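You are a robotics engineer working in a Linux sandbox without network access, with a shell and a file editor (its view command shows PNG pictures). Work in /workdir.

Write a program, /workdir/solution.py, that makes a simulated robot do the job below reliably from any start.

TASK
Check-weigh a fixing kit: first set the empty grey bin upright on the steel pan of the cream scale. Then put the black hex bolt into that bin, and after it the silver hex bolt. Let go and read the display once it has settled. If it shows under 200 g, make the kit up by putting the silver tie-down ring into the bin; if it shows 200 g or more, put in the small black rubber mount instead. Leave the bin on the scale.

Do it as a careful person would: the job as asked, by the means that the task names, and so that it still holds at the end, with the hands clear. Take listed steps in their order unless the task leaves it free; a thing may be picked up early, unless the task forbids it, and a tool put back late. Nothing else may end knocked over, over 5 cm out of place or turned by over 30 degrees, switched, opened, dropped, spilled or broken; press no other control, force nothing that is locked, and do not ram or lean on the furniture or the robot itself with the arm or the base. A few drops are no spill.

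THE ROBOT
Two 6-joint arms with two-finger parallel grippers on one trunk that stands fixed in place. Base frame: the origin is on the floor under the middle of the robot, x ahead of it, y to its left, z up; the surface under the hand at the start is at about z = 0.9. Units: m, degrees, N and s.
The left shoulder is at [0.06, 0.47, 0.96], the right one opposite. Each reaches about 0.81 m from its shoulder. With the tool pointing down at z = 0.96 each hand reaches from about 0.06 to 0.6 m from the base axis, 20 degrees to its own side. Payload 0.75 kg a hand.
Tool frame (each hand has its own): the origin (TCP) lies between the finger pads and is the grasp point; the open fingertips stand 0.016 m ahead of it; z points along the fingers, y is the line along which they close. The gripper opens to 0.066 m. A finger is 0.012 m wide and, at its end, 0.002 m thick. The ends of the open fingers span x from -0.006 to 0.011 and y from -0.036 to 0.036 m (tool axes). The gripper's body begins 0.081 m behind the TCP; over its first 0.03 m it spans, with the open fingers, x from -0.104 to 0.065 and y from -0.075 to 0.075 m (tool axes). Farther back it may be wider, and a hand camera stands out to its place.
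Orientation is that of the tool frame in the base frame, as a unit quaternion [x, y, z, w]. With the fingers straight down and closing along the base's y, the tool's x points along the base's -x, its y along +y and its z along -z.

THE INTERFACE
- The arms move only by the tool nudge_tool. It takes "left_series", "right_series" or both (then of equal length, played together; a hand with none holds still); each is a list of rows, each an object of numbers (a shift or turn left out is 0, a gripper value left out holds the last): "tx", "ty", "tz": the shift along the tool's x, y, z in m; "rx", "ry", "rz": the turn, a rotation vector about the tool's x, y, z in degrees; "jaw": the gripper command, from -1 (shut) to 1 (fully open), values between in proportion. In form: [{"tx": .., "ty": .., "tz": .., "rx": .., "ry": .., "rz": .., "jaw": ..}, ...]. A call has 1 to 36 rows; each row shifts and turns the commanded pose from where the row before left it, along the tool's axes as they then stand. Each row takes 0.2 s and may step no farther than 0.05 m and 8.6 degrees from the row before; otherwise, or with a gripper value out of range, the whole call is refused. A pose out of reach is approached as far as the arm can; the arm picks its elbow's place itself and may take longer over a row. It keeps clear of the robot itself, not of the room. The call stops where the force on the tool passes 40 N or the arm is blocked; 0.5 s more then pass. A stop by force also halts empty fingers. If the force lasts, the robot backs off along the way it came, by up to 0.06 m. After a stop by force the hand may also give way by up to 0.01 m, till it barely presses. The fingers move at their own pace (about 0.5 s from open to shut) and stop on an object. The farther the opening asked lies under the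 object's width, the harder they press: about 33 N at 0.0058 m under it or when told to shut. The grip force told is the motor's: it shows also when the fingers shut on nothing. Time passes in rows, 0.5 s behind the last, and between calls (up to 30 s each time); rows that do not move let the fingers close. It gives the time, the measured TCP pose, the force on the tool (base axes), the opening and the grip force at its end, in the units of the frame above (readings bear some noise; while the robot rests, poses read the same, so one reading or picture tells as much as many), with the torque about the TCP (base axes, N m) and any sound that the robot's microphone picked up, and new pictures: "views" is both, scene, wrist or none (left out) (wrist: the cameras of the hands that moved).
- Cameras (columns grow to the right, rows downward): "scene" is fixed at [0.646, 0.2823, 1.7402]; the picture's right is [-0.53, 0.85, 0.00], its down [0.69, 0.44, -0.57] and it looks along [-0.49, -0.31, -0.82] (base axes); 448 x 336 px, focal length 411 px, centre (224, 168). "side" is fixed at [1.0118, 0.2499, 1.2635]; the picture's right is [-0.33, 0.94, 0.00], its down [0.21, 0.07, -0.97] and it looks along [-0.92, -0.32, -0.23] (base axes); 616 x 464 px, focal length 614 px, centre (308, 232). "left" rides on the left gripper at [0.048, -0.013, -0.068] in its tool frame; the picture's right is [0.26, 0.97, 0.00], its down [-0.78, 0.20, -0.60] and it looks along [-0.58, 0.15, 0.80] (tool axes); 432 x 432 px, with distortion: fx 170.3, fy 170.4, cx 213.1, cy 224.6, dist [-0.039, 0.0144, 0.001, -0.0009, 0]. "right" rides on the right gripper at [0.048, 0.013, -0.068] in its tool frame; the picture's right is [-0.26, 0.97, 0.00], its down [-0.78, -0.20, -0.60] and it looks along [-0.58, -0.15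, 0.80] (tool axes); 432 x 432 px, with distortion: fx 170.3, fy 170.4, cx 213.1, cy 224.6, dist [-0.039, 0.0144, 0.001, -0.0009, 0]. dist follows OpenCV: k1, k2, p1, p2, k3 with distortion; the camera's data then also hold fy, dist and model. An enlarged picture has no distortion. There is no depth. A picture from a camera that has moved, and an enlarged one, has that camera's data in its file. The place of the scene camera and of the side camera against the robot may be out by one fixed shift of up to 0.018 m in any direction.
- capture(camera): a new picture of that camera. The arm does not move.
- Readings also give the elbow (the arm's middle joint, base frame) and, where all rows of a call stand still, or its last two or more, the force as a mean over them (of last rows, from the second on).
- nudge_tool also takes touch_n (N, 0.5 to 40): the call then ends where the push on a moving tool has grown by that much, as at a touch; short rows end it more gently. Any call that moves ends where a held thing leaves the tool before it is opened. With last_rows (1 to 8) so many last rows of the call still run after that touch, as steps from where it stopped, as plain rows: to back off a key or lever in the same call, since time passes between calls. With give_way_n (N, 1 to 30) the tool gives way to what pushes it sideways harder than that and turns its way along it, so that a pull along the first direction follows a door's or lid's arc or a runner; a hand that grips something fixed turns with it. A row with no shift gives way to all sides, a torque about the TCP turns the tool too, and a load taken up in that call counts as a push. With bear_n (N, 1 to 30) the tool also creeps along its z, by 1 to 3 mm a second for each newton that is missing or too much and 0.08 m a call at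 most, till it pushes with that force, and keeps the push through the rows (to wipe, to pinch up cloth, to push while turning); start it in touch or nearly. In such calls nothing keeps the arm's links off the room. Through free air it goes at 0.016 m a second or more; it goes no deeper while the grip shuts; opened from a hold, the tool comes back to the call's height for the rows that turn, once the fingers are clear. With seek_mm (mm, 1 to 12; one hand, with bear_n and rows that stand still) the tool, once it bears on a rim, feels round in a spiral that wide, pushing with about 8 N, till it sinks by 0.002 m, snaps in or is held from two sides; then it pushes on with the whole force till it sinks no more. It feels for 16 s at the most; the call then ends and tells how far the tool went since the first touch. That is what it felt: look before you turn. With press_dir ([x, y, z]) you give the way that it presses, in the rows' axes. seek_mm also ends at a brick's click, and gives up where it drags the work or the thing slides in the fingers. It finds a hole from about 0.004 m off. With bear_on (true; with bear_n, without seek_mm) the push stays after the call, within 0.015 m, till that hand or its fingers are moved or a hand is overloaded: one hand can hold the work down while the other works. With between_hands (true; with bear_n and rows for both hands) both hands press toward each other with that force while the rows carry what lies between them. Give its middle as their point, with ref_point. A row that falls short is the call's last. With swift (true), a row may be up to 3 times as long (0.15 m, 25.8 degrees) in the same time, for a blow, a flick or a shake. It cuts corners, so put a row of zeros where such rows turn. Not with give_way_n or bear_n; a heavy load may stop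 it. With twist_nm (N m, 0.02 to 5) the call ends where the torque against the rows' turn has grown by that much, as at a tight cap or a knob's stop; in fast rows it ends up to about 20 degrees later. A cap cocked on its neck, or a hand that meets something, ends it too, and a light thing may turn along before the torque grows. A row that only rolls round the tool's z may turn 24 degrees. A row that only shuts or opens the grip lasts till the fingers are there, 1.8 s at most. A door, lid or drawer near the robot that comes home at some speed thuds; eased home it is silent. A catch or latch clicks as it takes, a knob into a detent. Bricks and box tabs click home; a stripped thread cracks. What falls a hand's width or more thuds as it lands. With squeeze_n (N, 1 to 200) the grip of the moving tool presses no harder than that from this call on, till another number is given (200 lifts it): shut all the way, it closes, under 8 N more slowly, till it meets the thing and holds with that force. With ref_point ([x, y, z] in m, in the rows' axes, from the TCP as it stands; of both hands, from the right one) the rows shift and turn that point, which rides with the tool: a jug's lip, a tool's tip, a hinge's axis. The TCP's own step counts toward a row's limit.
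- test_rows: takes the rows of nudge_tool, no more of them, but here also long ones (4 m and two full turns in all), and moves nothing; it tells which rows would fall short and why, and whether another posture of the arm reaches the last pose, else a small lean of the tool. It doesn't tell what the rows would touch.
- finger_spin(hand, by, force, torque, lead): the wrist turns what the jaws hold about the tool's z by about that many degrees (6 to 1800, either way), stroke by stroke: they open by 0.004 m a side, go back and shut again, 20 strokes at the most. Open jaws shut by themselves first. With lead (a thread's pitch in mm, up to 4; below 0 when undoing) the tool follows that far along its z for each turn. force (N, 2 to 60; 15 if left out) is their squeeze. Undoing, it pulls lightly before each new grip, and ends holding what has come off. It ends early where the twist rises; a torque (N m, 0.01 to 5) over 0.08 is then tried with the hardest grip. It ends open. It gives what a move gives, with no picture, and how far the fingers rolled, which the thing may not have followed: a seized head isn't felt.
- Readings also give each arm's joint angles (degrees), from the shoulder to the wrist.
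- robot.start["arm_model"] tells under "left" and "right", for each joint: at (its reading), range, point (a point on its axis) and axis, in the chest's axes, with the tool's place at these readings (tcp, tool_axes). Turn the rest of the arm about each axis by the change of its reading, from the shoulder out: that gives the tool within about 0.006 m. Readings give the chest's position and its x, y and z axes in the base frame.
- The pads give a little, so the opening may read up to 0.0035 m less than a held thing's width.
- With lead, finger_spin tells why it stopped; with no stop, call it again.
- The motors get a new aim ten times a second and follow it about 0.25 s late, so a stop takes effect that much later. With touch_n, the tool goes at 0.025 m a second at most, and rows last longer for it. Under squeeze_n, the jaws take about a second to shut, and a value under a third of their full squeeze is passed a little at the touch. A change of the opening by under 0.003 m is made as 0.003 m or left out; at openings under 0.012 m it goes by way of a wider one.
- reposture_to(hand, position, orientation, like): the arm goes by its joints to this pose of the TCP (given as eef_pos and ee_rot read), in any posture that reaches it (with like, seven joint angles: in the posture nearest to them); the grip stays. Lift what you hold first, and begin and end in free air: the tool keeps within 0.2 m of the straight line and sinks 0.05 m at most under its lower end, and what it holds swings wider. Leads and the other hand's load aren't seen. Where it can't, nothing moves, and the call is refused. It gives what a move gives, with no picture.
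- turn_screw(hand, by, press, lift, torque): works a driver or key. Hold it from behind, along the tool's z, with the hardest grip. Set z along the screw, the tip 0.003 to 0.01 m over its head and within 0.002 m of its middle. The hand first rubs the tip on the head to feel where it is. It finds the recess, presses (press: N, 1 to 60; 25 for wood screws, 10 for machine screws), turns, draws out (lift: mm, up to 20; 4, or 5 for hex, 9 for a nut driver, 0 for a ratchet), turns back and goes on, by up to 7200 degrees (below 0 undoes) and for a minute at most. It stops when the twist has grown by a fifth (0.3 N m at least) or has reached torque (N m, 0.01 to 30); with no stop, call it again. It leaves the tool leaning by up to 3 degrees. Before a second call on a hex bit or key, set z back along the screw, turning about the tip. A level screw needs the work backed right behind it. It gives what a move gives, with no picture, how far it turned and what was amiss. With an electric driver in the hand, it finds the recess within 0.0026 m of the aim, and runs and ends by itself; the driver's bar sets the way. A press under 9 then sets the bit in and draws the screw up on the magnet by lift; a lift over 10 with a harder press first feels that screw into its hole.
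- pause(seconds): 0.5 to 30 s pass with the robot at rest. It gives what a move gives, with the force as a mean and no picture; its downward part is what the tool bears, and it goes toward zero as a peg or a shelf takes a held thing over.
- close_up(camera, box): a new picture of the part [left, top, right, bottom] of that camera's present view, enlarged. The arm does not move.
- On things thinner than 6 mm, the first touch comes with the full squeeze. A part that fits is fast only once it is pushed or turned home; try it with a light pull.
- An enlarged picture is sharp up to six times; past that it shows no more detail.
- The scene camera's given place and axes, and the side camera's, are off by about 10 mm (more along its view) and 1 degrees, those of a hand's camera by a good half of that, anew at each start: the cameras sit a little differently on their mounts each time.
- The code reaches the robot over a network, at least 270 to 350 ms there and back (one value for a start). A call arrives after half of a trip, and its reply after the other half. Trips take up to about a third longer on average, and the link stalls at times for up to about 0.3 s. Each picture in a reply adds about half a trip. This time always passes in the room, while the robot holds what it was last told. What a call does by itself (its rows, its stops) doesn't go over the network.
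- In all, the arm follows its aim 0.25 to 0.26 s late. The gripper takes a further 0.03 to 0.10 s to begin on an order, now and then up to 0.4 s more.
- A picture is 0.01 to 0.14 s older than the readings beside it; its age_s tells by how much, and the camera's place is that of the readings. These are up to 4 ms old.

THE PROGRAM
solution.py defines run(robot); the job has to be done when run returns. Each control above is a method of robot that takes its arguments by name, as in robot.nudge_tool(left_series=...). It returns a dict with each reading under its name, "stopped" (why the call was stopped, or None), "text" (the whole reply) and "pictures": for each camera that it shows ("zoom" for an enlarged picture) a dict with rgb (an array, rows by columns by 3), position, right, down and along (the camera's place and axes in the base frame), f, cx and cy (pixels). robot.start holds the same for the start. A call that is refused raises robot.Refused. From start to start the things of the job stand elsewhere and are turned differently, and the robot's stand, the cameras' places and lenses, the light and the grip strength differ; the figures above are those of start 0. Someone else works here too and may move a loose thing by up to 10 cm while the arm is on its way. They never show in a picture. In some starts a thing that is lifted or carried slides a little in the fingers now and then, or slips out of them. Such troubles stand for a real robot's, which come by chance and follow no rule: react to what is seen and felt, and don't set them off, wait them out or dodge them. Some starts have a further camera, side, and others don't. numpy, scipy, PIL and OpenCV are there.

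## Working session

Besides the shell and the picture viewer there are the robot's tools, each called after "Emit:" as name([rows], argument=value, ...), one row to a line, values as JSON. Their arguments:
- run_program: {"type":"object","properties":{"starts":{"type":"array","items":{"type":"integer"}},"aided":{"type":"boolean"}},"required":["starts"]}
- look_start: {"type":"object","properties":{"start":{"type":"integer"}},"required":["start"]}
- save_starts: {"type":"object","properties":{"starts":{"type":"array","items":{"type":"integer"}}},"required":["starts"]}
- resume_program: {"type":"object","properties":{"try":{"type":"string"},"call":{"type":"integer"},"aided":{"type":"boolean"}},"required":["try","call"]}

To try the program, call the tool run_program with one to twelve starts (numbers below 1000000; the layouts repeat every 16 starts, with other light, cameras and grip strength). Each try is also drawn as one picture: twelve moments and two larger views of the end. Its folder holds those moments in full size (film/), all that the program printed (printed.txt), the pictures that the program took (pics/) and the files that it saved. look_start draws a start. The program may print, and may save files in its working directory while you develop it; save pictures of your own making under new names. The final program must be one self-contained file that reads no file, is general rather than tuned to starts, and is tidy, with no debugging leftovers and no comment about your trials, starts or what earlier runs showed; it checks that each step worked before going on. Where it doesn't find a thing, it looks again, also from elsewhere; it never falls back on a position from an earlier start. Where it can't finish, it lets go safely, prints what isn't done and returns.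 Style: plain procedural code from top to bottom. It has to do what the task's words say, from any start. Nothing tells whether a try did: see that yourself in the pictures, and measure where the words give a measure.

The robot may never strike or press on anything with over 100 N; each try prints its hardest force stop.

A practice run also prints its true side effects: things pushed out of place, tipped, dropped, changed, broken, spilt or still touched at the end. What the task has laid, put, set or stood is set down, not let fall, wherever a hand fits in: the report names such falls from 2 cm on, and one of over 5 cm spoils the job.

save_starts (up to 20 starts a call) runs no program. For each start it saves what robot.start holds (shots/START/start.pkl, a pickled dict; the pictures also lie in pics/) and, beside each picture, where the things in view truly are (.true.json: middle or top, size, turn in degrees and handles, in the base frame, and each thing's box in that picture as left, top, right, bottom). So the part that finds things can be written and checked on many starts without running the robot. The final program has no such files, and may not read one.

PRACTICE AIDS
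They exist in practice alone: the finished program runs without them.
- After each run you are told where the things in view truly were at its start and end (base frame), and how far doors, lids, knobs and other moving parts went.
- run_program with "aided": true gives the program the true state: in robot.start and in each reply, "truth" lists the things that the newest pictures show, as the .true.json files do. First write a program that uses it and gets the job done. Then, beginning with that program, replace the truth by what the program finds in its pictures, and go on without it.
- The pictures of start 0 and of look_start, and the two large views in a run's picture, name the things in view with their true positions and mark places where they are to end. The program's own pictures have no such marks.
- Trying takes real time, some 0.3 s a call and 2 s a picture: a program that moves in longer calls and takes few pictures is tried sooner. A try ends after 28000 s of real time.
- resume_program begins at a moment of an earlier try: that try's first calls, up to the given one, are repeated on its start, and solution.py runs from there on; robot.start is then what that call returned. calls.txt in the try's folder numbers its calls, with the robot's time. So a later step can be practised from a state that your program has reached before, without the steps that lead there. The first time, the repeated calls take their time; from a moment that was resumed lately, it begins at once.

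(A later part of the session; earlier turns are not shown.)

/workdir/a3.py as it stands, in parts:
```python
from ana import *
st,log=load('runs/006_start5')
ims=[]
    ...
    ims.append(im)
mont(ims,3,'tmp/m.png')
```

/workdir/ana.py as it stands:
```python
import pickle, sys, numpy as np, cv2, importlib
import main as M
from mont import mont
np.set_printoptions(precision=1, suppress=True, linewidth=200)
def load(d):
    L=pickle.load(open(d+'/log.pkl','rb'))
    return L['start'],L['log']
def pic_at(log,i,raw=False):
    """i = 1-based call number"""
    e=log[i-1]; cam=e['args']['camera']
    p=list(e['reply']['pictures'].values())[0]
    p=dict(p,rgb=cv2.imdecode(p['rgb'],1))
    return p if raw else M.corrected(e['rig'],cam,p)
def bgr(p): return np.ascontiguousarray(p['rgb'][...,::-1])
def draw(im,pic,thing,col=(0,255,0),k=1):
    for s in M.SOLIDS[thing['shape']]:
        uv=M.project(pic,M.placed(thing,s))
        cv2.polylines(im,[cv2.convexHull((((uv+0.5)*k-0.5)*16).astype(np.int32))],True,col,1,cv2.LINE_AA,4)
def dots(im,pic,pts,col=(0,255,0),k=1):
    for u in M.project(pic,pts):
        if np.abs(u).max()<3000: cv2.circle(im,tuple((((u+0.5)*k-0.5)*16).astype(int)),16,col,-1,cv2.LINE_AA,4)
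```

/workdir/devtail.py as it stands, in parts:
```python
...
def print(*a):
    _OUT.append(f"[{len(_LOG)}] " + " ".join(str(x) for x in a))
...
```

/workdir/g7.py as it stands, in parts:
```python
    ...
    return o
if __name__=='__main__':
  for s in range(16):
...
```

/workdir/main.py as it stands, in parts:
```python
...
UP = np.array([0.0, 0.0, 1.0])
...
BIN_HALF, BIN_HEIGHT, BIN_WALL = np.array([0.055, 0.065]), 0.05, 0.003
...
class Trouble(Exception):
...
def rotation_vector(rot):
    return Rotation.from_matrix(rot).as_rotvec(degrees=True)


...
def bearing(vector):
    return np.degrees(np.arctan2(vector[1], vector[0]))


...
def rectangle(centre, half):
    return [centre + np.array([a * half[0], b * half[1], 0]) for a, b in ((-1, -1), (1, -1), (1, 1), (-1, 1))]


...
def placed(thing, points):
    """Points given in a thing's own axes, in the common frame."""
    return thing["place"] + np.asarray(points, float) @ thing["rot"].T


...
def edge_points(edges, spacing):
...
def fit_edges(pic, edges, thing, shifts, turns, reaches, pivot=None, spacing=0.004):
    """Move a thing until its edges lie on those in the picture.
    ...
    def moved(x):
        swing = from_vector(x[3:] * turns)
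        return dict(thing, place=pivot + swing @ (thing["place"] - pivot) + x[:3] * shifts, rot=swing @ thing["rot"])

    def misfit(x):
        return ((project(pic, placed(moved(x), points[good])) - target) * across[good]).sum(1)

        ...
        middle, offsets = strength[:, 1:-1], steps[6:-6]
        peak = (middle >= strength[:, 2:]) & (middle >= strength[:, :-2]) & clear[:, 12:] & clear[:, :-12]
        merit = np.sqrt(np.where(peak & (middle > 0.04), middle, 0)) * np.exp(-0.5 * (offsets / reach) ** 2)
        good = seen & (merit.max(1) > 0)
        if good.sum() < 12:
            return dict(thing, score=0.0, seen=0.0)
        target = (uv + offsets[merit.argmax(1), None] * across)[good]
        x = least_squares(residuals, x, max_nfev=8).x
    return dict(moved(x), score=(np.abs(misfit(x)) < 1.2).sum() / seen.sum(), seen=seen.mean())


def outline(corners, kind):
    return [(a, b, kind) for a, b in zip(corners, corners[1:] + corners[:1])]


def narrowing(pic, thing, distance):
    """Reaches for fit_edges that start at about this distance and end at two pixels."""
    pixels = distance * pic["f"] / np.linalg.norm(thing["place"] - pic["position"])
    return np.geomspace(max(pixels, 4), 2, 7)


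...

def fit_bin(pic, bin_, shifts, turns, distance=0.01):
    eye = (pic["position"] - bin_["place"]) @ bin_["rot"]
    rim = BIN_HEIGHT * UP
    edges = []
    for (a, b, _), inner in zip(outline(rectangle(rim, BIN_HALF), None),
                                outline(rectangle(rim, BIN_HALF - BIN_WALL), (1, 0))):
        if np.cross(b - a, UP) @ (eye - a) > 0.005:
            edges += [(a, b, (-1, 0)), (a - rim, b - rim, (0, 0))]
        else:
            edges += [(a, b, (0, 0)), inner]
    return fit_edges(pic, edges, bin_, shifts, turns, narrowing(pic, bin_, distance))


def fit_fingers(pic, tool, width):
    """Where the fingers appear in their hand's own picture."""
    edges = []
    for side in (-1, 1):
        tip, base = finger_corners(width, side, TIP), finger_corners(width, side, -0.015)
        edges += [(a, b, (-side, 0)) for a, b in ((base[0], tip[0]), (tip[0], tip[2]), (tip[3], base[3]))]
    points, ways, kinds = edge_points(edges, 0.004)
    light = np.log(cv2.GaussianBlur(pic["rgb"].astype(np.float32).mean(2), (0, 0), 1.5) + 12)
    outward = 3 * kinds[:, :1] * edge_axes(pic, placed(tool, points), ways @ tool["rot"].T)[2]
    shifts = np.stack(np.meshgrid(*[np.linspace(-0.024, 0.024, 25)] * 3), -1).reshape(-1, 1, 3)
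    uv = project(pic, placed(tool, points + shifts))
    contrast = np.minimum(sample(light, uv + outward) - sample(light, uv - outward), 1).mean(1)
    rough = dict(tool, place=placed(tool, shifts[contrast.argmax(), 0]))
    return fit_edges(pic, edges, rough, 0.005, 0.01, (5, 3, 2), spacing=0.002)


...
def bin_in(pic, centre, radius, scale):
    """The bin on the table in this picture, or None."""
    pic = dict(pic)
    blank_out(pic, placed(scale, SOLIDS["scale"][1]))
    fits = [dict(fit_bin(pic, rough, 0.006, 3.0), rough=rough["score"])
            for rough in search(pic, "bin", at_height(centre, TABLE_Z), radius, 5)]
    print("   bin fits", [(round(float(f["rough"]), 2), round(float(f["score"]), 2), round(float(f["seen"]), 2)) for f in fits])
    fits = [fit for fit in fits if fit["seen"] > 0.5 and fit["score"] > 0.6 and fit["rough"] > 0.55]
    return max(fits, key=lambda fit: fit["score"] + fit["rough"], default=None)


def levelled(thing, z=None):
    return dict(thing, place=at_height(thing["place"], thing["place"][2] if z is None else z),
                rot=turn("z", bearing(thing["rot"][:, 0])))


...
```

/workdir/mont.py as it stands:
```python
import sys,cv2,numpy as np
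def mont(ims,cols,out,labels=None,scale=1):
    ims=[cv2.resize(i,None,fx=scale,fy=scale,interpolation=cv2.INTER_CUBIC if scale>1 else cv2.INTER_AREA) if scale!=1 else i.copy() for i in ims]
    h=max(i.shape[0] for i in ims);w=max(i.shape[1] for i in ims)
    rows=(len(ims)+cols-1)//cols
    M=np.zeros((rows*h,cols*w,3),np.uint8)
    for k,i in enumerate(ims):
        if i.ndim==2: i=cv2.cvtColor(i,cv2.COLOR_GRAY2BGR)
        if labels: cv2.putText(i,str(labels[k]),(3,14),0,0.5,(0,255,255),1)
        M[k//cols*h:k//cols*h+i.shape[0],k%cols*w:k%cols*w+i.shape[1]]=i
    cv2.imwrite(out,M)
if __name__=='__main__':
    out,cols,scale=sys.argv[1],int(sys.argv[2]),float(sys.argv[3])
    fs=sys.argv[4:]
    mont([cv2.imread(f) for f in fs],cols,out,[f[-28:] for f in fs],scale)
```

Emit:
run_program(starts=[5,2], aided=true)

```text
start 5: the program ran to its end; ended at 78 s after 44 calls; force stops 0; side effects: none; picture: runs/007_start5/film.png
truly, at the start (base frame, m): parts bin middle [0.376, 0.282, 0.925], turned 174.0 degrees; parts scale pan top [0.415, 0.0, 0.941], turned -90.0 degrees; hex bolt middle [0.474, -0.279, 0.907], turned 38.0 degrees; hex bolt middle [0.306, -0.327, 0.907], turned -59.0 degrees; tie-down ring middle [0.333, -0.16, 0.907], turned 64.0 degrees; rubber mount middle [0.358, -0.264, 0.92], turned 175.0 degrees; scale tare button middle [0.317, -0.055, 0.935], slid to -0.0 (shut 0.0, open 0.002); parts scale middle [0.39, 0.0, 0.92], turned -90.0 degrees; test battery middle [0.54, 0.1, 0.927], turned -93.0 degrees; insulating tape middle [0.52, 0.19, 0.909], turned -90.0 degrees; wire connector middle [0.52, -0.02, 0.908], turned -60.0 degrees; first pronged nut middle [0.55, -0.17, 0.925], slid to 0.0 (shut 0.0,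 open 0.008); mounting block middle [0.55, -0.17, 0.909], turned -87.0 degrees; wire connector middle [0.55, -0.06, 0.908], turned -100.0 degrees; second pronged nut middle [0.55, -0.27, 0.925], slid to 0.0 (shut 0.0, open 0.008); mounting block middle [0.55, -0.27, 0.909], turned -92.0 degrees
truly, at the end (base frame, m): parts bin middle [0.376, 0.282, 0.925], turned 174.0 degrees; parts scale pan top [0.415, 0.0, 0.941], turned -90.0 degrees; hex bolt middle [0.474, -0.279, 0.907], turned 38.0 degrees; hex bolt middle [0.306, -0.327, 0.907], turned -59.0 degrees; tie-down ring middle [0.333, -0.16, 0.907], turned 64.0 degrees; rubber mount middle [0.358, -0.264, 0.92], turned 175.0 degrees; scale tare button middle [0.317, -0.055, 0.935], slid to -0.0 (shut 0.0, open 0.002); strip fuse middle [0.52, 0.47, 0.906], turned -93.0 degrees; third pronged nut middle [0.55, -0.37, 0.925], slid to 0.0 (shut 0.0, open 0.008); second pronged nut middle [0.55, -0.27, 0.925], slid to 0.0 (shut 0.0, open 0.008); mounting block middle [0.55, -0.37, 0.909], turned -95.0 degrees; mounting block middle [0.55, -0.27, 0.909], turned -92.0 degrees; insulating tape middle [0.52, 0.19, 0.909], turned -90.0 degrees; strip fuse middle [0.56, 0.47, 0.906], turned -93.0 degrees; test probe middle [0.565, 0.345, 0.905], turned 180.0 degrees; first pronged nut middle [0.55, -0.17, 0.925], slid to 0.0 (shut 0.0, open 0.008)
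truly, parts that move: scale tare button slides from 0 (shut) to 2 (open) mm: -0 at the start, -0 to -0 on the way, -0 at the end; first pronged nut slides from 0 (shut) to 8 (open) mm: 0 at the start, 0 to 0 on the way, 0 at the end; second pronged nut slides from 0 (shut) to 8 (open) mm: 0 at the start, 0 to 0 on the way, 0 at the end; third pronged nut slides from 0 (shut) to 8 (open) mm: 0 at the start, 0 to 0 on the way, 0 at the end
[44] Not done: the bin could not be set on the scale

start 2: the program ran to its end; ended at 287 s after 191 calls; force stops 0; side effects: rubber mount tipped; rubber mount was pushed out of place; rubber mount was to be left alone; picture: runs/007_start2/film.png
truly, at the start (base frame, m): parts bin middle [0.419, 0.357, 0.925], turned -35.0 degrees; parts scale pan top [0.465, 0.05, 0.941], turned -90.0 degrees; hex bolt middle [0.477, -0.101, 0.907], turned -111.0 degrees; hex bolt middle [0.493, -0.256, 0.907], turned 150.0 degrees; tie-down ring middle [0.389, -0.12, 0.907], turned 145.0 degrees; rubber mount middle [0.41, -0.192, 0.92], turned -97.0 degrees; scale tare button middle [0.367, -0.005, 0.935], slid to -0.0 (shut 0.0, open 0.002); parts scale middle [0.44, 0.05, 0.92], turned -90.0 degrees; first pronged nut middle [0.6, -0.12, 0.925], slid to 0.0 (shut 0.0, open 0.008); test battery middle [0.59, 0.15, 0.927], turned -93.0 degrees; mounting block middle [0.6, -0.12, 0.909], turned -87.0 degrees; wire connector middle [0.57, 0.03, 0.908], turned -60.0 degrees; insulating tape middle [0.57, 0.24, 0.909], turned -90.0 degrees; second pronged nut middle [0.6, -0.22, 0.925], slid to 0.0 (shut 0.0, open 0.008); wire connector middle [0.6, -0.01, 0.908], turned -100.0 degrees; mounting block middle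 [0.6, -0.22, 0.909], turned -92.0 degrees
truly, at the end (base frame, m): parts bin middle [0.443, 0.02, 0.966], turned 1.0 degrees; parts scale pan top [0.465, 0.05, 0.941], turned -90.0 degrees; hex bolt middle [0.466, 0.059, 0.952], turned -143.0 degrees; hex bolt middle [0.473, 0.043, 0.952], turned -134.0 degrees; tie-down ring middle [0.459, 0.036, 0.961], turned 116.0 degrees; rubber mount middle [0.408, 0.005, 0.958], turned -20.0 degrees; scale tare button middle [0.367, -0.005, 0.935], slid to -0.0 (shut 0.0, open 0.002); parts scale middle [0.44, 0.05, 0.92], turned -90.0 degrees; puck light middle [0.58, -0.45, 0.908], turned -90.0 degrees; insulating tape middle [0.57, 0.24, 0.909], turned -90.0 degrees; third pronged nut middle [0.6, -0.32, 0.925], slid to 0.0 (shut 0.0, open 0.008); pliers drawer middle [0.488, -0.428, 0.765], slid to 0.0 (shut 0.0, open 0.368); mounting block middle [0.6, -0.32, 0.909], turned -95.0 degrees
truly, parts that move: scale tare button slides from 0 (shut) to 2 (open) mm: -0 at the start, -0 to -0 on the way, -0 at the end; first pronged nut slides from 0 (shut) to 8 (open) mm: 0 at the start, 0 to 0 on the way, 0 at the end; second pronged nut slides from 0 (shut) to 8 (open) mm: 0 at the start, 0 to 0 on the way, 0 at the end; third pronged nut slides from 0 (shut) to 8 (open) mm: 0 at the start, 0 to 0 on the way, 0 at the end; pliers drawer slides from 0 (shut) to 368 (open) mm: 0 at the start, 0 to 0 on the way, 0 at the end
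[183]    touch right 20.6/15.2 20.0/14.7 19.1/16.1 17.8/17.2 16.9/17.6 16.1/17.5 15.0/18.8 13.9/19.6 13.0/21.5
```

```bash
cd /workdir && cat runs/007_start5/out.txt; echo; grep -v '?' runs/007_start2/out.txt
```

```text
[4]    scene: shift [1.8 0.5 9.4] skew [-0.   0.1 -0. ] mount [0. 0. 0.] 1.00 1.00
[6]    fingers 0.7857142857142857
[6]    scale 0.79 0.98 0.96
[6]    right: shift [ -0.1 -19.2  -6.1] skew [-3.4 -1.4  2. ] mount [-4.4 -1.8  1.6] 0.98 0.96
[9]    fingers 0.9714285714285714
[9]    scale 0.76 0.5 1.0
[9]    scale 0.76 0.94 1.0
[9]    left: shift [-12.9 -31.8  -7.6] skew [-1.8  4.2  2.6] mount [-5.6  5.7 -2.3] 0.94 1.00
[10]    bin fits [(0.91, 0.66, 1.0), (0.67, 0.56, 1.0), (0.42, 0.43, 1.0), (0.41, 0.33, 1.0), (0.41, 0.19, 1.0)]
[13]    bin fits [(0.84, 0.65, 1.0), (0.41, 0.52, 0.79)]
[15]    near bin 0.4338235294117647 0.5862068965517241 [-1.9 -3.  -1.6] [ 1.1 -0.7  1.4]
[17]    bin fits [(0.91, 0.75, 1.0), (0.67, 0.5, 1.0), (0.41, 0.23, 1.0), (0.39, 0.16, 1.0), (0.39, 0.25, 1.0)]
[20]    bin fits [(0.84, 0.92, 1.0), (0.4, 0.58, 0.79)]
[22]    near bin 0.4306569343065693 0.5905172413793104 [-4.5 -0.   1.5] [-0.2  2.  -0.6]
[24]    bin fits [(0.91, 0.75, 1.0), (0.67, 0.51, 1.0), (0.41, 0.47, 1.0), (0.4, 0.15, 1.0), (0.39, 0.28, 1.0)]
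[27]    bin fits [(0.85, 0.91, 1.0), (0.41, 0.61, 0.77)]
[29]    near bin 0.41843971631205673 0.6077586206896551 [-2.8 -0.3 -1.3] [ 0.9  0.3 -0.4]
[31]    bin fits [(0.91, 0.74, 1.0), (0.67, 0.52, 1.0), (0.41, 0.51, 1.0), (0.39, 0.26, 1.0), (0.39, 0.27, 1.0)]
[34]    bin fits [(0.85, 0.91, 1.0), (0.4, 0.58, 0.76)]
[36]    near bin 0.5220588235294118 0.5862068965517241 [-4.4 -0.6  1.8] [-0.1  2.  -0.8]
[38]    bin fits [(0.91, 0.75, 1.0), (0.67, 0.54, 1.0), (0.41, 0.29, 1.0), (0.39, 0.18, 1.0), (0.39, 0.27, 1.0)]
[41]    bin fits [(0.84, 0.6, 1.0), (0.41, 0.56, 0.78)]
[43]    near bin 0.42567567567567566 0.6379310344827587 [-2.1  0.8 -3.1] [ 0.6  2.4 -1.7]
[44] Not done: the bin could not be set on the scale

[4]    scene: shift [ 4.7 17.5  5.4] skew [-1.6  0.4 -0. ] mount [0. 0. 0.] 1.00 1.00
[6]    fingers 0.9
[6]    scale 0.79 0.98 0.97
[6]    right: shift [23.7 24.3 -8.6] skew [-0.5  1.7  0.8] mount [ 6.1  1.3 -6.4] 0.98 0.97
[9]    fingers 0.9142857142857143
[9]    scale 0.83 0.97 0.99
[9]    left: shift [23.4 19.5 -4.4] skew [-1.8  1.1  0.4] mount [-5.5  2.3  7.6] 0.97 0.99
[10]    bin fits [(0.88, 0.82, 1.0), (0.5, 0.49, 0.76), (0.44, 0.42, 0.53), (0.44, 0.27, 1.0), (0.42, 0.24, 1.0)]
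[13]    bin fits [(0.87, 0.95, 1.0)]
[15]    near bin 0.19548872180451127 0.5732758620689655 [0.8 1.4 0.5] [ 1.6 -3.2 -0.5]
[17]    bin fits [(0.68, 0.71, 1.0), (0.49, 0.37, 0.78), (0.44, 0.41, 0.58), (0.38, 0.23, 1.0), (0.31, 0.49, 0.57)]
[20]    bin fits [(0.86, 0.91, 1.0)]
[22]    near bin 0.7368421052631579 0.5732758620689655 [-3.6 -0.1 -3.9] [-1.1  2.4 -0.7]
[25]    grasp off [ 1.6 -0.4 -0.2] None
[26]    bin grip 0.0022 33.0
[27]    carried None 0.0022 [-0.9  2.5 -0.5]
[38]    touch left 9.0/4.6 4.2/5.5 1.2/5.4 -0.6/5.1 -3.6/7.0 -3.9/3.2 -3.9/9.1 -4.0/17.5
[38]    set off [ 0.9 -0.9 -4. ]
[43]    on pan 0.7901785714285714 0.9655172413793104 [-0.3 -2.7 -4.6] [0.3 1.1 0.6]
[45]    on pan 0.8418803418803419 1.0 [-13.9  -5.8 -10.1] [-0.5 -0.3  1. ]
[50] black bolt
[58]    plan (27, 25, 0, 20) off [-0.   0.4 -7.8]
[63]    touch right 7.8/5.2 3.7/5.3 0.5/4.8 -3.5/7.0 -5.1/9.1 -5.3/12.5
[63]    off [1.2 1.  5.3]
[66]    width 0.009 0.009 None
[67]    drop (52, 30, array([-16., -24.]), 10) None 0.009
[70]    off None [-1.9  0.8 -8.1]
[79]    touch right 8.1/10.1 3.7/10.8 1.5/9.6 -1.3/11.4 -2.1/11.9 -3.4/12.8 -4.2/13.6 -5.3/15.0 -6.4/15.6 -6.7/16.4
[87] silver bolt
[95]    plan (57, 25, 0, 22) off [-0.6  1.1 -7.2]
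[100]    touch right 7.2/6.0 3.7/5.9 0.9/6.5 -1.9/5.9 -3.6/9.0 -3.8/13.9
[100]    off [0.  1.2 3.8]
[103]    width 0.0112 0.0112 None
[104]    drop (52, 25, array([-12.,  -4.]), 11) None 0.0112
[107]    off None [ 0.2 -0.1 -6.5]
[114]    touch right 6.5/8.0 3.3/6.8 1.0/5.8 -0.7/6.7 -1.9/9.1 -2.8/10.2 -3.5/11.5 -4.1/13.3
[122] tie-down ring
[130]    plan (9, 25, 0, 12) off [ 0.1 -0.2 -6.9]
[135]    touch right 6.9/5.1 4.2/5.7 0.5/5.8 -2.4/6.3 -3.3/11.0 -3.8/16.1
[135]    off [0.6 0.7 3.8]
[138]    width 0.0382 0.0382 None
[139]    drop (30, 30, array([-16., -12.]), 10) None 0.0382
[142]    off None [ -1.1   0.9 -11.2]
[148]    touch right 11.2/9.0 10.1/11.2 9.3/11.5 8.2/11.7 7.7/13.6 6.5/14.8 5.6/15.7
[156] rubber mount
[164]    plan (0, 25, 0, 74) off [ 0.3  0.2 -6.1]
[168]    touch right 6.1/5.6 3.3/5.3 0.3/5.2 -3.1/6.2 -4.8/11.3
[168]    off [0.8 0.1 4.8]
[171]    width 0.0284 0.0284 None
[172]    drop (30, 30, array([-16., -12.]), 12) None 0.0284
[175]    off None [ -8.4   1.5 -20.6]
[183]    touch right 20.6/15.2 20.0/14.7 19.1/16.1 17.8/17.2 16.9/17.6 16.1/17.5 15.0/18.8 13.9/19.6 13.0/21.5
```

```bash
cd /workdir && cat > a4.py <<'EOF'
from ana import *
import sys
def edges_overlay(p,b,k=2):
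    im=cv2.resize(bgr(p),None,fx=k,fy=k,interpolation=cv2.INTER_CUBIC)
    im=np.clip(255*(im/255.)**0.8,0,255).astype(np.uint8)
    rim=M.BIN_HEIGHT*M.UP
    for c,h,col in ((rim,M.BIN_HALF,(0,255,0)),(rim,M.BIN_HALF-M.BIN_WALL,(255,255,0)),(0*rim,M.BIN_HALF,(0,0,255))):
        pts,_,_=M.edge_points(M.outline(M.rectangle(c,h),(0,0)),0.008)
        dots(im,p,M.placed(b,pts),col,k)
    return im
if __name__=='__main__':
  ims=[]
  for d,i,j in (('runs/007_start5',20,22),('runs/007_start2',20,22)):
    st,log=load(d)
    p=pic_at(log,i); rig=log[i-1]['rig']
    t=[t for t in log[i-1]['reply']['truth'] if t['name']=='parts bin' and t['centre'][1]>0][0]
    b=M.bin_in(p,np.array(t['centre']),0.12,rig['things']['scale'])
    ims.append(edges_overlay(p,b)[:600,130:780])
    b=M.levelled(b,0.9)
    p=pic_at(log,j); s=M.fit_bin(p,b,0.004,1.5,0.008); print(s['score'])
    ims.append(edges_overlay(p,s)[:600,130:780])
  mont(ims,2,'tmp/m.png')
EOF
python3 a4.py
```

```text
   bin fits [(0.84, 0.61, 1.0)]
0.3776223776223776
   bin fits [(0.86, 0.9, 1.0)]
0.7443609022556391
```

View /workdir/tmp/m.png

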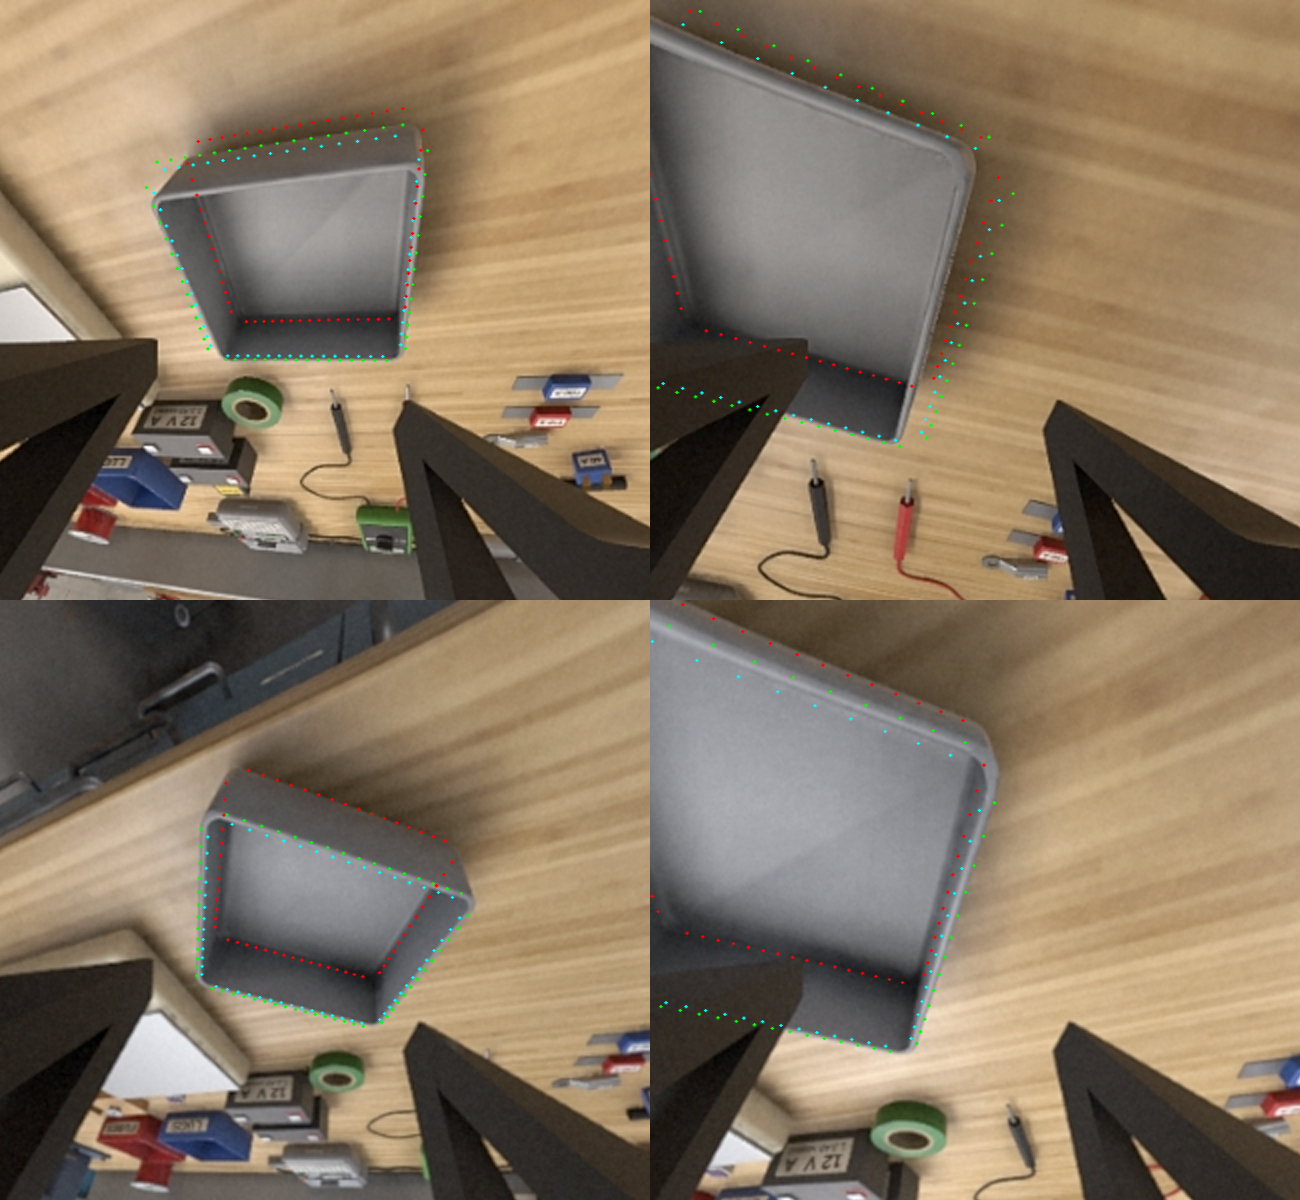

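```bash
cd /workdir && cat > a5.py <<'EOF'
from ana import *
d=sys.argv[1]; a,b=int(sys.argv[2]),int(sys.argv[3])
st,log=load(d)
last={}
for i in range(a,b+1):
    e=log[i-1]; r=e['reply']
    if e['call'] in('capture','close_up'):
        s=''
        for k,t in enumerate(r.get('truth',[])):
            if t['name'] in('hex bolt','parts bin','tie-down ring','rubber mount') and t['centre'][0]<0.62:
                v=(tuple(np.round(np.array(t['centre'])*1000).astype(int).tolist()),t['yaw'],t['tilt'])
                if v not in last: s+=f" | {t['name']} {v}"; last[v]=1
        print(i,e['call'],e['args']['camera'],s)
    elif len(sys.argv)>4:
        h='left' if 'left_series' in e['args'] else 'right'
        print(i,h,len(e['args'].get(h+'_series',[])),np.array(r[h+'_eef_pos'])*1000,r[h+'_ft_force'],r[h+'_grip_width'],r[h+'_joint angles'],r['stopped'])
EOF
python3 a5.py runs/007_start2 14 191 | grep '|'; python3 a5.py runs/007_start2 171 184 1; python3 - <<'EOF'
import sys; sys.path.insert(0,'/workdir')
from ana import *
st,log=load('runs/007_start2')
print(log[174]['reply']['text'][:1500])
ims=[bgr(pic_at(log,i,1)) for i,e in enumerate(log,1) if e['call'] in('close_up','capture') and i in (80,115,149,184,173,140,28,45,190,191)]
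mont(ims,3,'tmp/m.png')
EOF
```

```text
15 capture left  | parts bin ((375, 301, 925), -35.0, 0) | hex bolt ((477, -101, 907), -111.0, 0) | hex bolt ((493, -256, 907), 150.0, 0) | tie-down ring ((389, -120, 907), 145.0, 0) | rubber mount ((410, -192, 920), -97.0, 0)
17 capture scene  | parts bin ((360, 281, 925), -35.0, 0)
28 close_up scene  | parts bin ((459, 41, 1000), 0.0, 1)
29 capture left  | parts bin ((459, 40, 1000), 0.0, 1)
43 capture left  | parts bin ((461, 38, 966), 1.0, 0)
65 capture right  | hex bolt ((475, -98, 907), -114.0, 26)
68 capture right  | hex bolt ((443, 25, 1031), -129.0, 28)
80 close_up scene  | hex bolt ((479, 72, 953), -129.0, 28)
85 capture right  | parts bin ((449, 27, 966), 2.0, 0) | hex bolt ((469, 59, 952), -129.0, 0)
102 capture right  | hex bolt ((494, -256, 907), 149.0, 1)
105 capture right  | hex bolt ((440, 5, 1031), -128.0, 3)
115 close_up scene  | hex bolt ((467, 62, 952), -132.0, 0) | hex bolt ((467, 39, 952), -128.0, 2)
120 capture right  | parts bin ((440, 22, 966), -1.0, 0) | hex bolt ((459, 58, 952), -143.0, 0) | hex bolt ((460, 33, 952), -131.0, 0)
137 capture right  | tie-down ring ((387, -117, 907), 146.0, 0)
140 capture right  | tie-down ring ((420, 12, 1029), 121.0, 4)
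149 close_up scene  | parts bin ((441, 22, 966), -1.0, 0) | hex bolt ((459, 59, 952), -143.0, 0) | hex bolt ((469, 40, 951), -132.0, 2) | tie-down ring ((461, 39, 963), 121.0, 5)
154 capture right  | parts bin ((439, 20, 966), 0.0, 0) | hex bolt ((458, 56, 952), -143.0, 0) | hex bolt ((467, 38, 952), -131.0, 0) | tie-down ring ((459, 37, 962), 121.0, 9)
170 capture right  | rubber mount ((411, -192, 920), -97.0, 0)
173 capture right  | rubber mount ((430, 19, 1043), -104.0, 4)
184 close_up scene  | parts bin ((455, 32, 966), -1.0, 0) | hex bolt ((476, 72, 952), -149.0, 0) | hex bolt ((485, 54, 951), -136.0, 1) | tie-down ring ((476, 55, 962), 112.0, 5) | rubber mount ((475, 49, 988), -104.0, 8)
189 capture right  | parts bin ((443, 20, 966), 1.0, 0) | hex bolt ((466, 59, 952), -143.0, 0) | hex bolt ((473, 43, 952), -134.0, 0) | tie-down ring ((459, 36, 961), 116.0, 9) | rubber mount ((408, 5, 958), -20.0, 122)
171 right 4 [ 391.1 -205.   950. ] [9.6, 7.8, -3.9] 0.0284 [39.2, 1.3, 0.0, 114.1, -2.0, 38.9, 2.8] None
172 right 12 [ 424.7   17.4 1046.2] [-13.6, -24.4, -10.3] 0.0284 [58.0, 34.3, 0.0, 47.6, -15.8, 70.6, 30.6] None
173 capture right  | parts bin ((439, 20, 966), 0.0, 0) | hex bolt ((458, 56, 952), -143.0, 0) | hex bolt ((467, 38, 952), -131.0, 0) | tie-down ring ((459, 37, 962), 121.0, 9) | rubber mount ((430, 19, 1043), -104.0, 4)
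174 right 3 [ 430.7   23.1 1028.4] [-14.2, -21.5, -6.7] 0.0284 [57.8, 36.5, 0.0, 47.1, -15.8, 69.3, 30.6] None
175 right 7 [459.6  40.3 992.3] [-16.2, -20.2, 3.7] 0.0284 [56.3, 43.8, 0.0, 41.4, -15.6, 65.7, 30.0] None
176 right 1 [460.4  41.1 992.3] [-13.9, -17.8, 4.9] 0.0284 [56.2, 44.0, 0.0, 41.2, -15.6, 65.5, 30.0] None
177 right 1 [461.5  42.5 992.2] [-15.5, -18.5, 5.5] 0.0284 [56.2, 44.3, 0.0, 40.6, -15.6, 65.4, 29.9] None
178 right 1 [463.3  43.8 991.9] [-15.1, -19.7, 6.7] 0.0284 [56.2, 44.7, 0.0, 40.1, -15.6, 65.3, 29.9] None
179 right 1 [464.6  45.1 991.9] [-15.0, -19.6, 7.2] 0.0284 [56.1, 45.1, 0.0, 39.4, -15.6, 65.2, 29.8] None
180 right 1 [465.5  45.8 991.7] [-12.0, -15.2, 9.9] 0.0284 [56.1, 45.3, 0.0, 39.2, -15.6, 65.1, 29.8] None
181 right 1 [467.2  47.3 991.7] [-14.3, -16.0, 10.0] 0.0284 [56.0, 45.7, 0.0, 38.5, -15.6, 65.0, 29.8] None
182 right 1 [468.1  48.  991.1] [-16.0, -18.3, 9.4] 0.0284 [56.0, 46.0, 0.0, 38.1, -15.6, 64.9, 29.8] None
183 right 1 [469.8  49.1 991.2] [-15.8, -20.2, 11.1] 0.0284 [56.0, 46.4, 0.0, 37.5, -15.6, 64.9, 29.8] None
184 close_up scene  | parts bin ((455, 32, 966), -1.0, 0) | hex bolt ((476, 72, 952), -149.0, 0) | hex bolt ((485, 54, 951), -136.0, 1) | tie-down ring ((476, 55, 962), 112.0, 5) | rubber mount ((475, 49, 988), -104.0, 8)
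time_s: 266.0
left_eef_pos: [0.2061, 0.3318, 1.1338]
left_ee_rot: [0.178, 0.984, 0.013, 0.009]
left_ft_force: [0.4, -0.1, 0.2]
left_ft_torque: [-0.02, 0.03, -0.03]
left_grip_width: 0.0659
left_grasp_force: 0.1
left_joint angles: [45.2, -28.0, 0.0, 102.4, -1.9, 105.6, 24.2]
left_elbow: [-0.0021, 0.532, 1.2529]
right_eef_pos: [0.4596, 0.0403, 0.9923]
right_ee_rot: [-0.239, 0.929, 0.073, 0.274]
right_ft_force: [-16.2, -20.2, 3.7]
right_ft_torque: [-0.27, 0.17, -0.14]
right_grip_width: 0.0284
right_grasp_force: 32.6
right_joint angles: [56.3, 43.8, 0.0, 41.4, -15.6, 65.7, 30.0]
right_elbow: [0.1991, -0.2619, 1.135]
right joints allow a turn about the tool's z of: [140.0, -200.0]
chest position: [-0.0002, -0.0003, 0.96]
chest axes: [[1.0, 0.0, 0.0002], [0.0, 1.0, 0.0001], [-0.0002, -0.0001, 1.0]]
```

View /workdir/tmp/m.png

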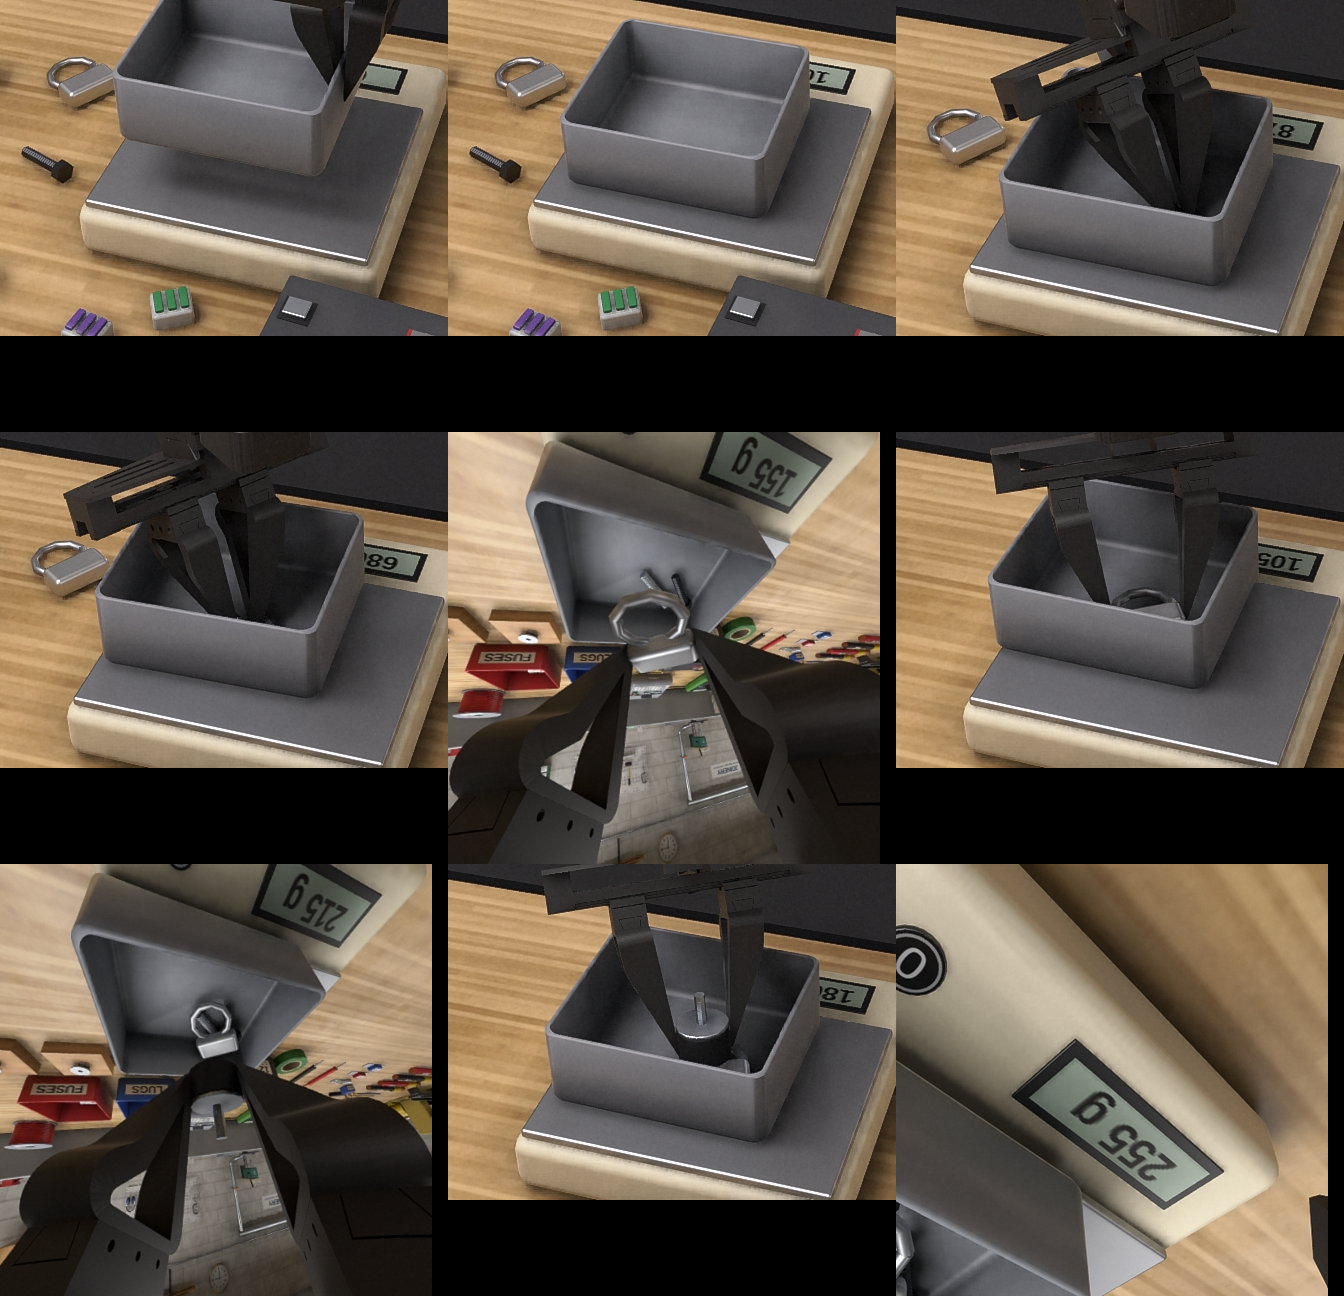

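```bash
cd /workdir && python3 - <<'EOF'
s=open('main.py').read()
a=s.index('def fit_bin'); b=s.index('def fit_fingers')
s=s[:a]+'''def fit_bin(pic, bin_, shifts, turns, distance=0.015, on_wood=True):
    """Fit the bin; on the wood its unmistakable outline is fitted first."""
    eye = (pic["position"] - bin_["place"]) @ bin_["rot"]
    rim = BIN_HEIGHT * UP
    outer, inner = [], []
    for (a, b, _), lip in zip(outline(rectangle(rim, BIN_HALF), None),
                              outline(rectangle(rim, BIN_HALF - BIN_WALL), (1, 0))):
        facing = np.cross(b - a, UP) @ (eye - a) > 0
        outer.append((a - facing * rim, b - facing * rim))
        inner.append((a, b, (-1, 0)) if facing else lip)
    if on_wood:
        bin_ = fit_edges(pic, [(a, b, (0, 1)) for a, b in outer], bin_, shifts, turns, narrowing(pic, bin_, distance))
        distance = 0.003
    edges = [(a, b, (0, 0)) for a, b in outer] + inner
    return fit_edges(pic, edges, bin_, shifts, turns, narrowing(pic, bin_, distance))


'''+s[b:]
s=s.replace('''    return dict(moved(x), score=(np.abs(misfit(x)) < 1.2).sum() / seen.sum(), seen=seen.mean())''','''    close = np.abs(misfit(x)) < max(1.2, pixels_for(pic, thing, 0.001))
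    return dict(moved(x), score=close.sum() / seen.sum(), seen=seen.mean())''')
s=s.replace('''def narrowing(pic, thing, distance):
    """Reaches for fit_edges that start at about this distance and end at two pixels."""
    pixels = distance * pic["f"] / np.linalg.norm(thing["place"] - pic["position"])
    return np.geomspace(max(pixels, 4), 2, 7)
''','''def pixels_for(pic, thing, distance):
    return distance * pic["f"] / np.linalg.norm(thing["place"] - pic["position"])


def narrowing(pic, thing, distance):
    """Reaches for fit_edges that start at about this distance and end at two pixels."""
    return np.geomspace(max(pixels_for(pic, thing, distance), 4), max(pixels_for(pic, thing, 0.0015), 2), 7)
''')
s=s.replace("dict(fit_bin(pic, rough, 0.006, 3.0), rough","dict(fit_bin(pic, rough, 0.01, 2.0), rough")
open('main.py','w').write(s)
EOF
cat > a6.py <<'EOF'
from a4 import *
ims=[]
for d,pairs in (('runs/007_start5',((13,15),(20,22),(41,43))),('runs/007_start2',((13,15),(20,22))),('runs/006_start5',((17,19),))):
  st,log=load(d)
  for i,j in pairs:
    p=pic_at(log,i); rig=log[i-1]['rig']
    t=[t for t in log[i-1]['reply']['truth'] if t['name']=='parts bin' and t['centre'][1]>0][0]
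    b=M.bin_in(p,np.array(t['centre']),0.12,rig['things']['scale'])
    print(d,i,b['place']*1000,M.rotation_vector(b['rot']@M.levelled(b)['rot'].T),M.bearing(b['rot'][:,0]),t['yaw'])
    ims.append(edges_overlay(p,b)[:600,130:780])
    b=M.levelled(b)
    p=pic_at(log,j); s=M.fit_bin(p,b,0.005,1.5,0.012); print('    near',s['score'],s['seen'],(s['place']-b['place'])*1000,M.rotation_vector(s['rot']@b['rot'].T))
    ims.append(edges_overlay(p,s)[:600,130:780])
mont(ims,4,'tmp/m.png',scale=0.55)
EOF
python3 a6.py
```

```text
   bin fits [(0.84, 0.84, 1.0)]
runs/007_start5 13 [365.2 263.4 889.6] [ 2.8  1.2 -0. ] 173.42307023578732 174.0
    near 0.7916666666666666 0.6206896551724138 [-6.  -2.8  1.5] [ 3.9  3.2 -1.3]
   bin fits [(0.84, 0.91, 1.0)]
runs/007_start5 20 [365.7 264.5 889.5] [ 2.8  1.  -0. ] 173.52215485735596 174.0
    near 0.7092198581560284 0.6077586206896551 [-7.7 -2.3  3.2] [ 5.4  3.7 -1.8]
   bin fits [(0.84, 0.86, 1.0)]
runs/007_start5 41 [365.8 264.3 889.4] [ 2.9  1.  -0. ] 173.5374851250042 174.0
    near 0.6687898089171974 0.6738197424892703 [-2.  -6.9 -2.2] [ 1.6  2.6 -1. ]
   bin fits [(0.86, 0.93, 1.0), (0.42, 0.67, 0.55)]
runs/007_start2 13 [442.9 376.3 893.4] [ 0.6  0.5 -0. ] 144.5484523799284 -35.0
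    near 0.21153846153846154 0.6695278969957081 [-0.5 -3.7 -4.4] [-0.9  2.   3.2]
   bin fits [(0.86, 0.91, 1.0)]
runs/007_start2 20 [385.5 300.5 894.3] [ 0.2  0.1 -0. ] 144.3734244999345 -35.0
    near 0.8646616541353384 0.5708154506437768 [-4.3  0.6  2.2] [-0.6  2.3 -0.9]
   bin fits [(0.88, 0.89, 1.0)]
runs/006_start5 17 [367.4 266.9 897.8] [ 1.2  0.8 -0. ] 172.73695376848988 174.0
    near 0.7857142857142857 0.6609442060085837 [ 0.1 -3.8 -2. ] [-1.4  0.7 -1.4]
```

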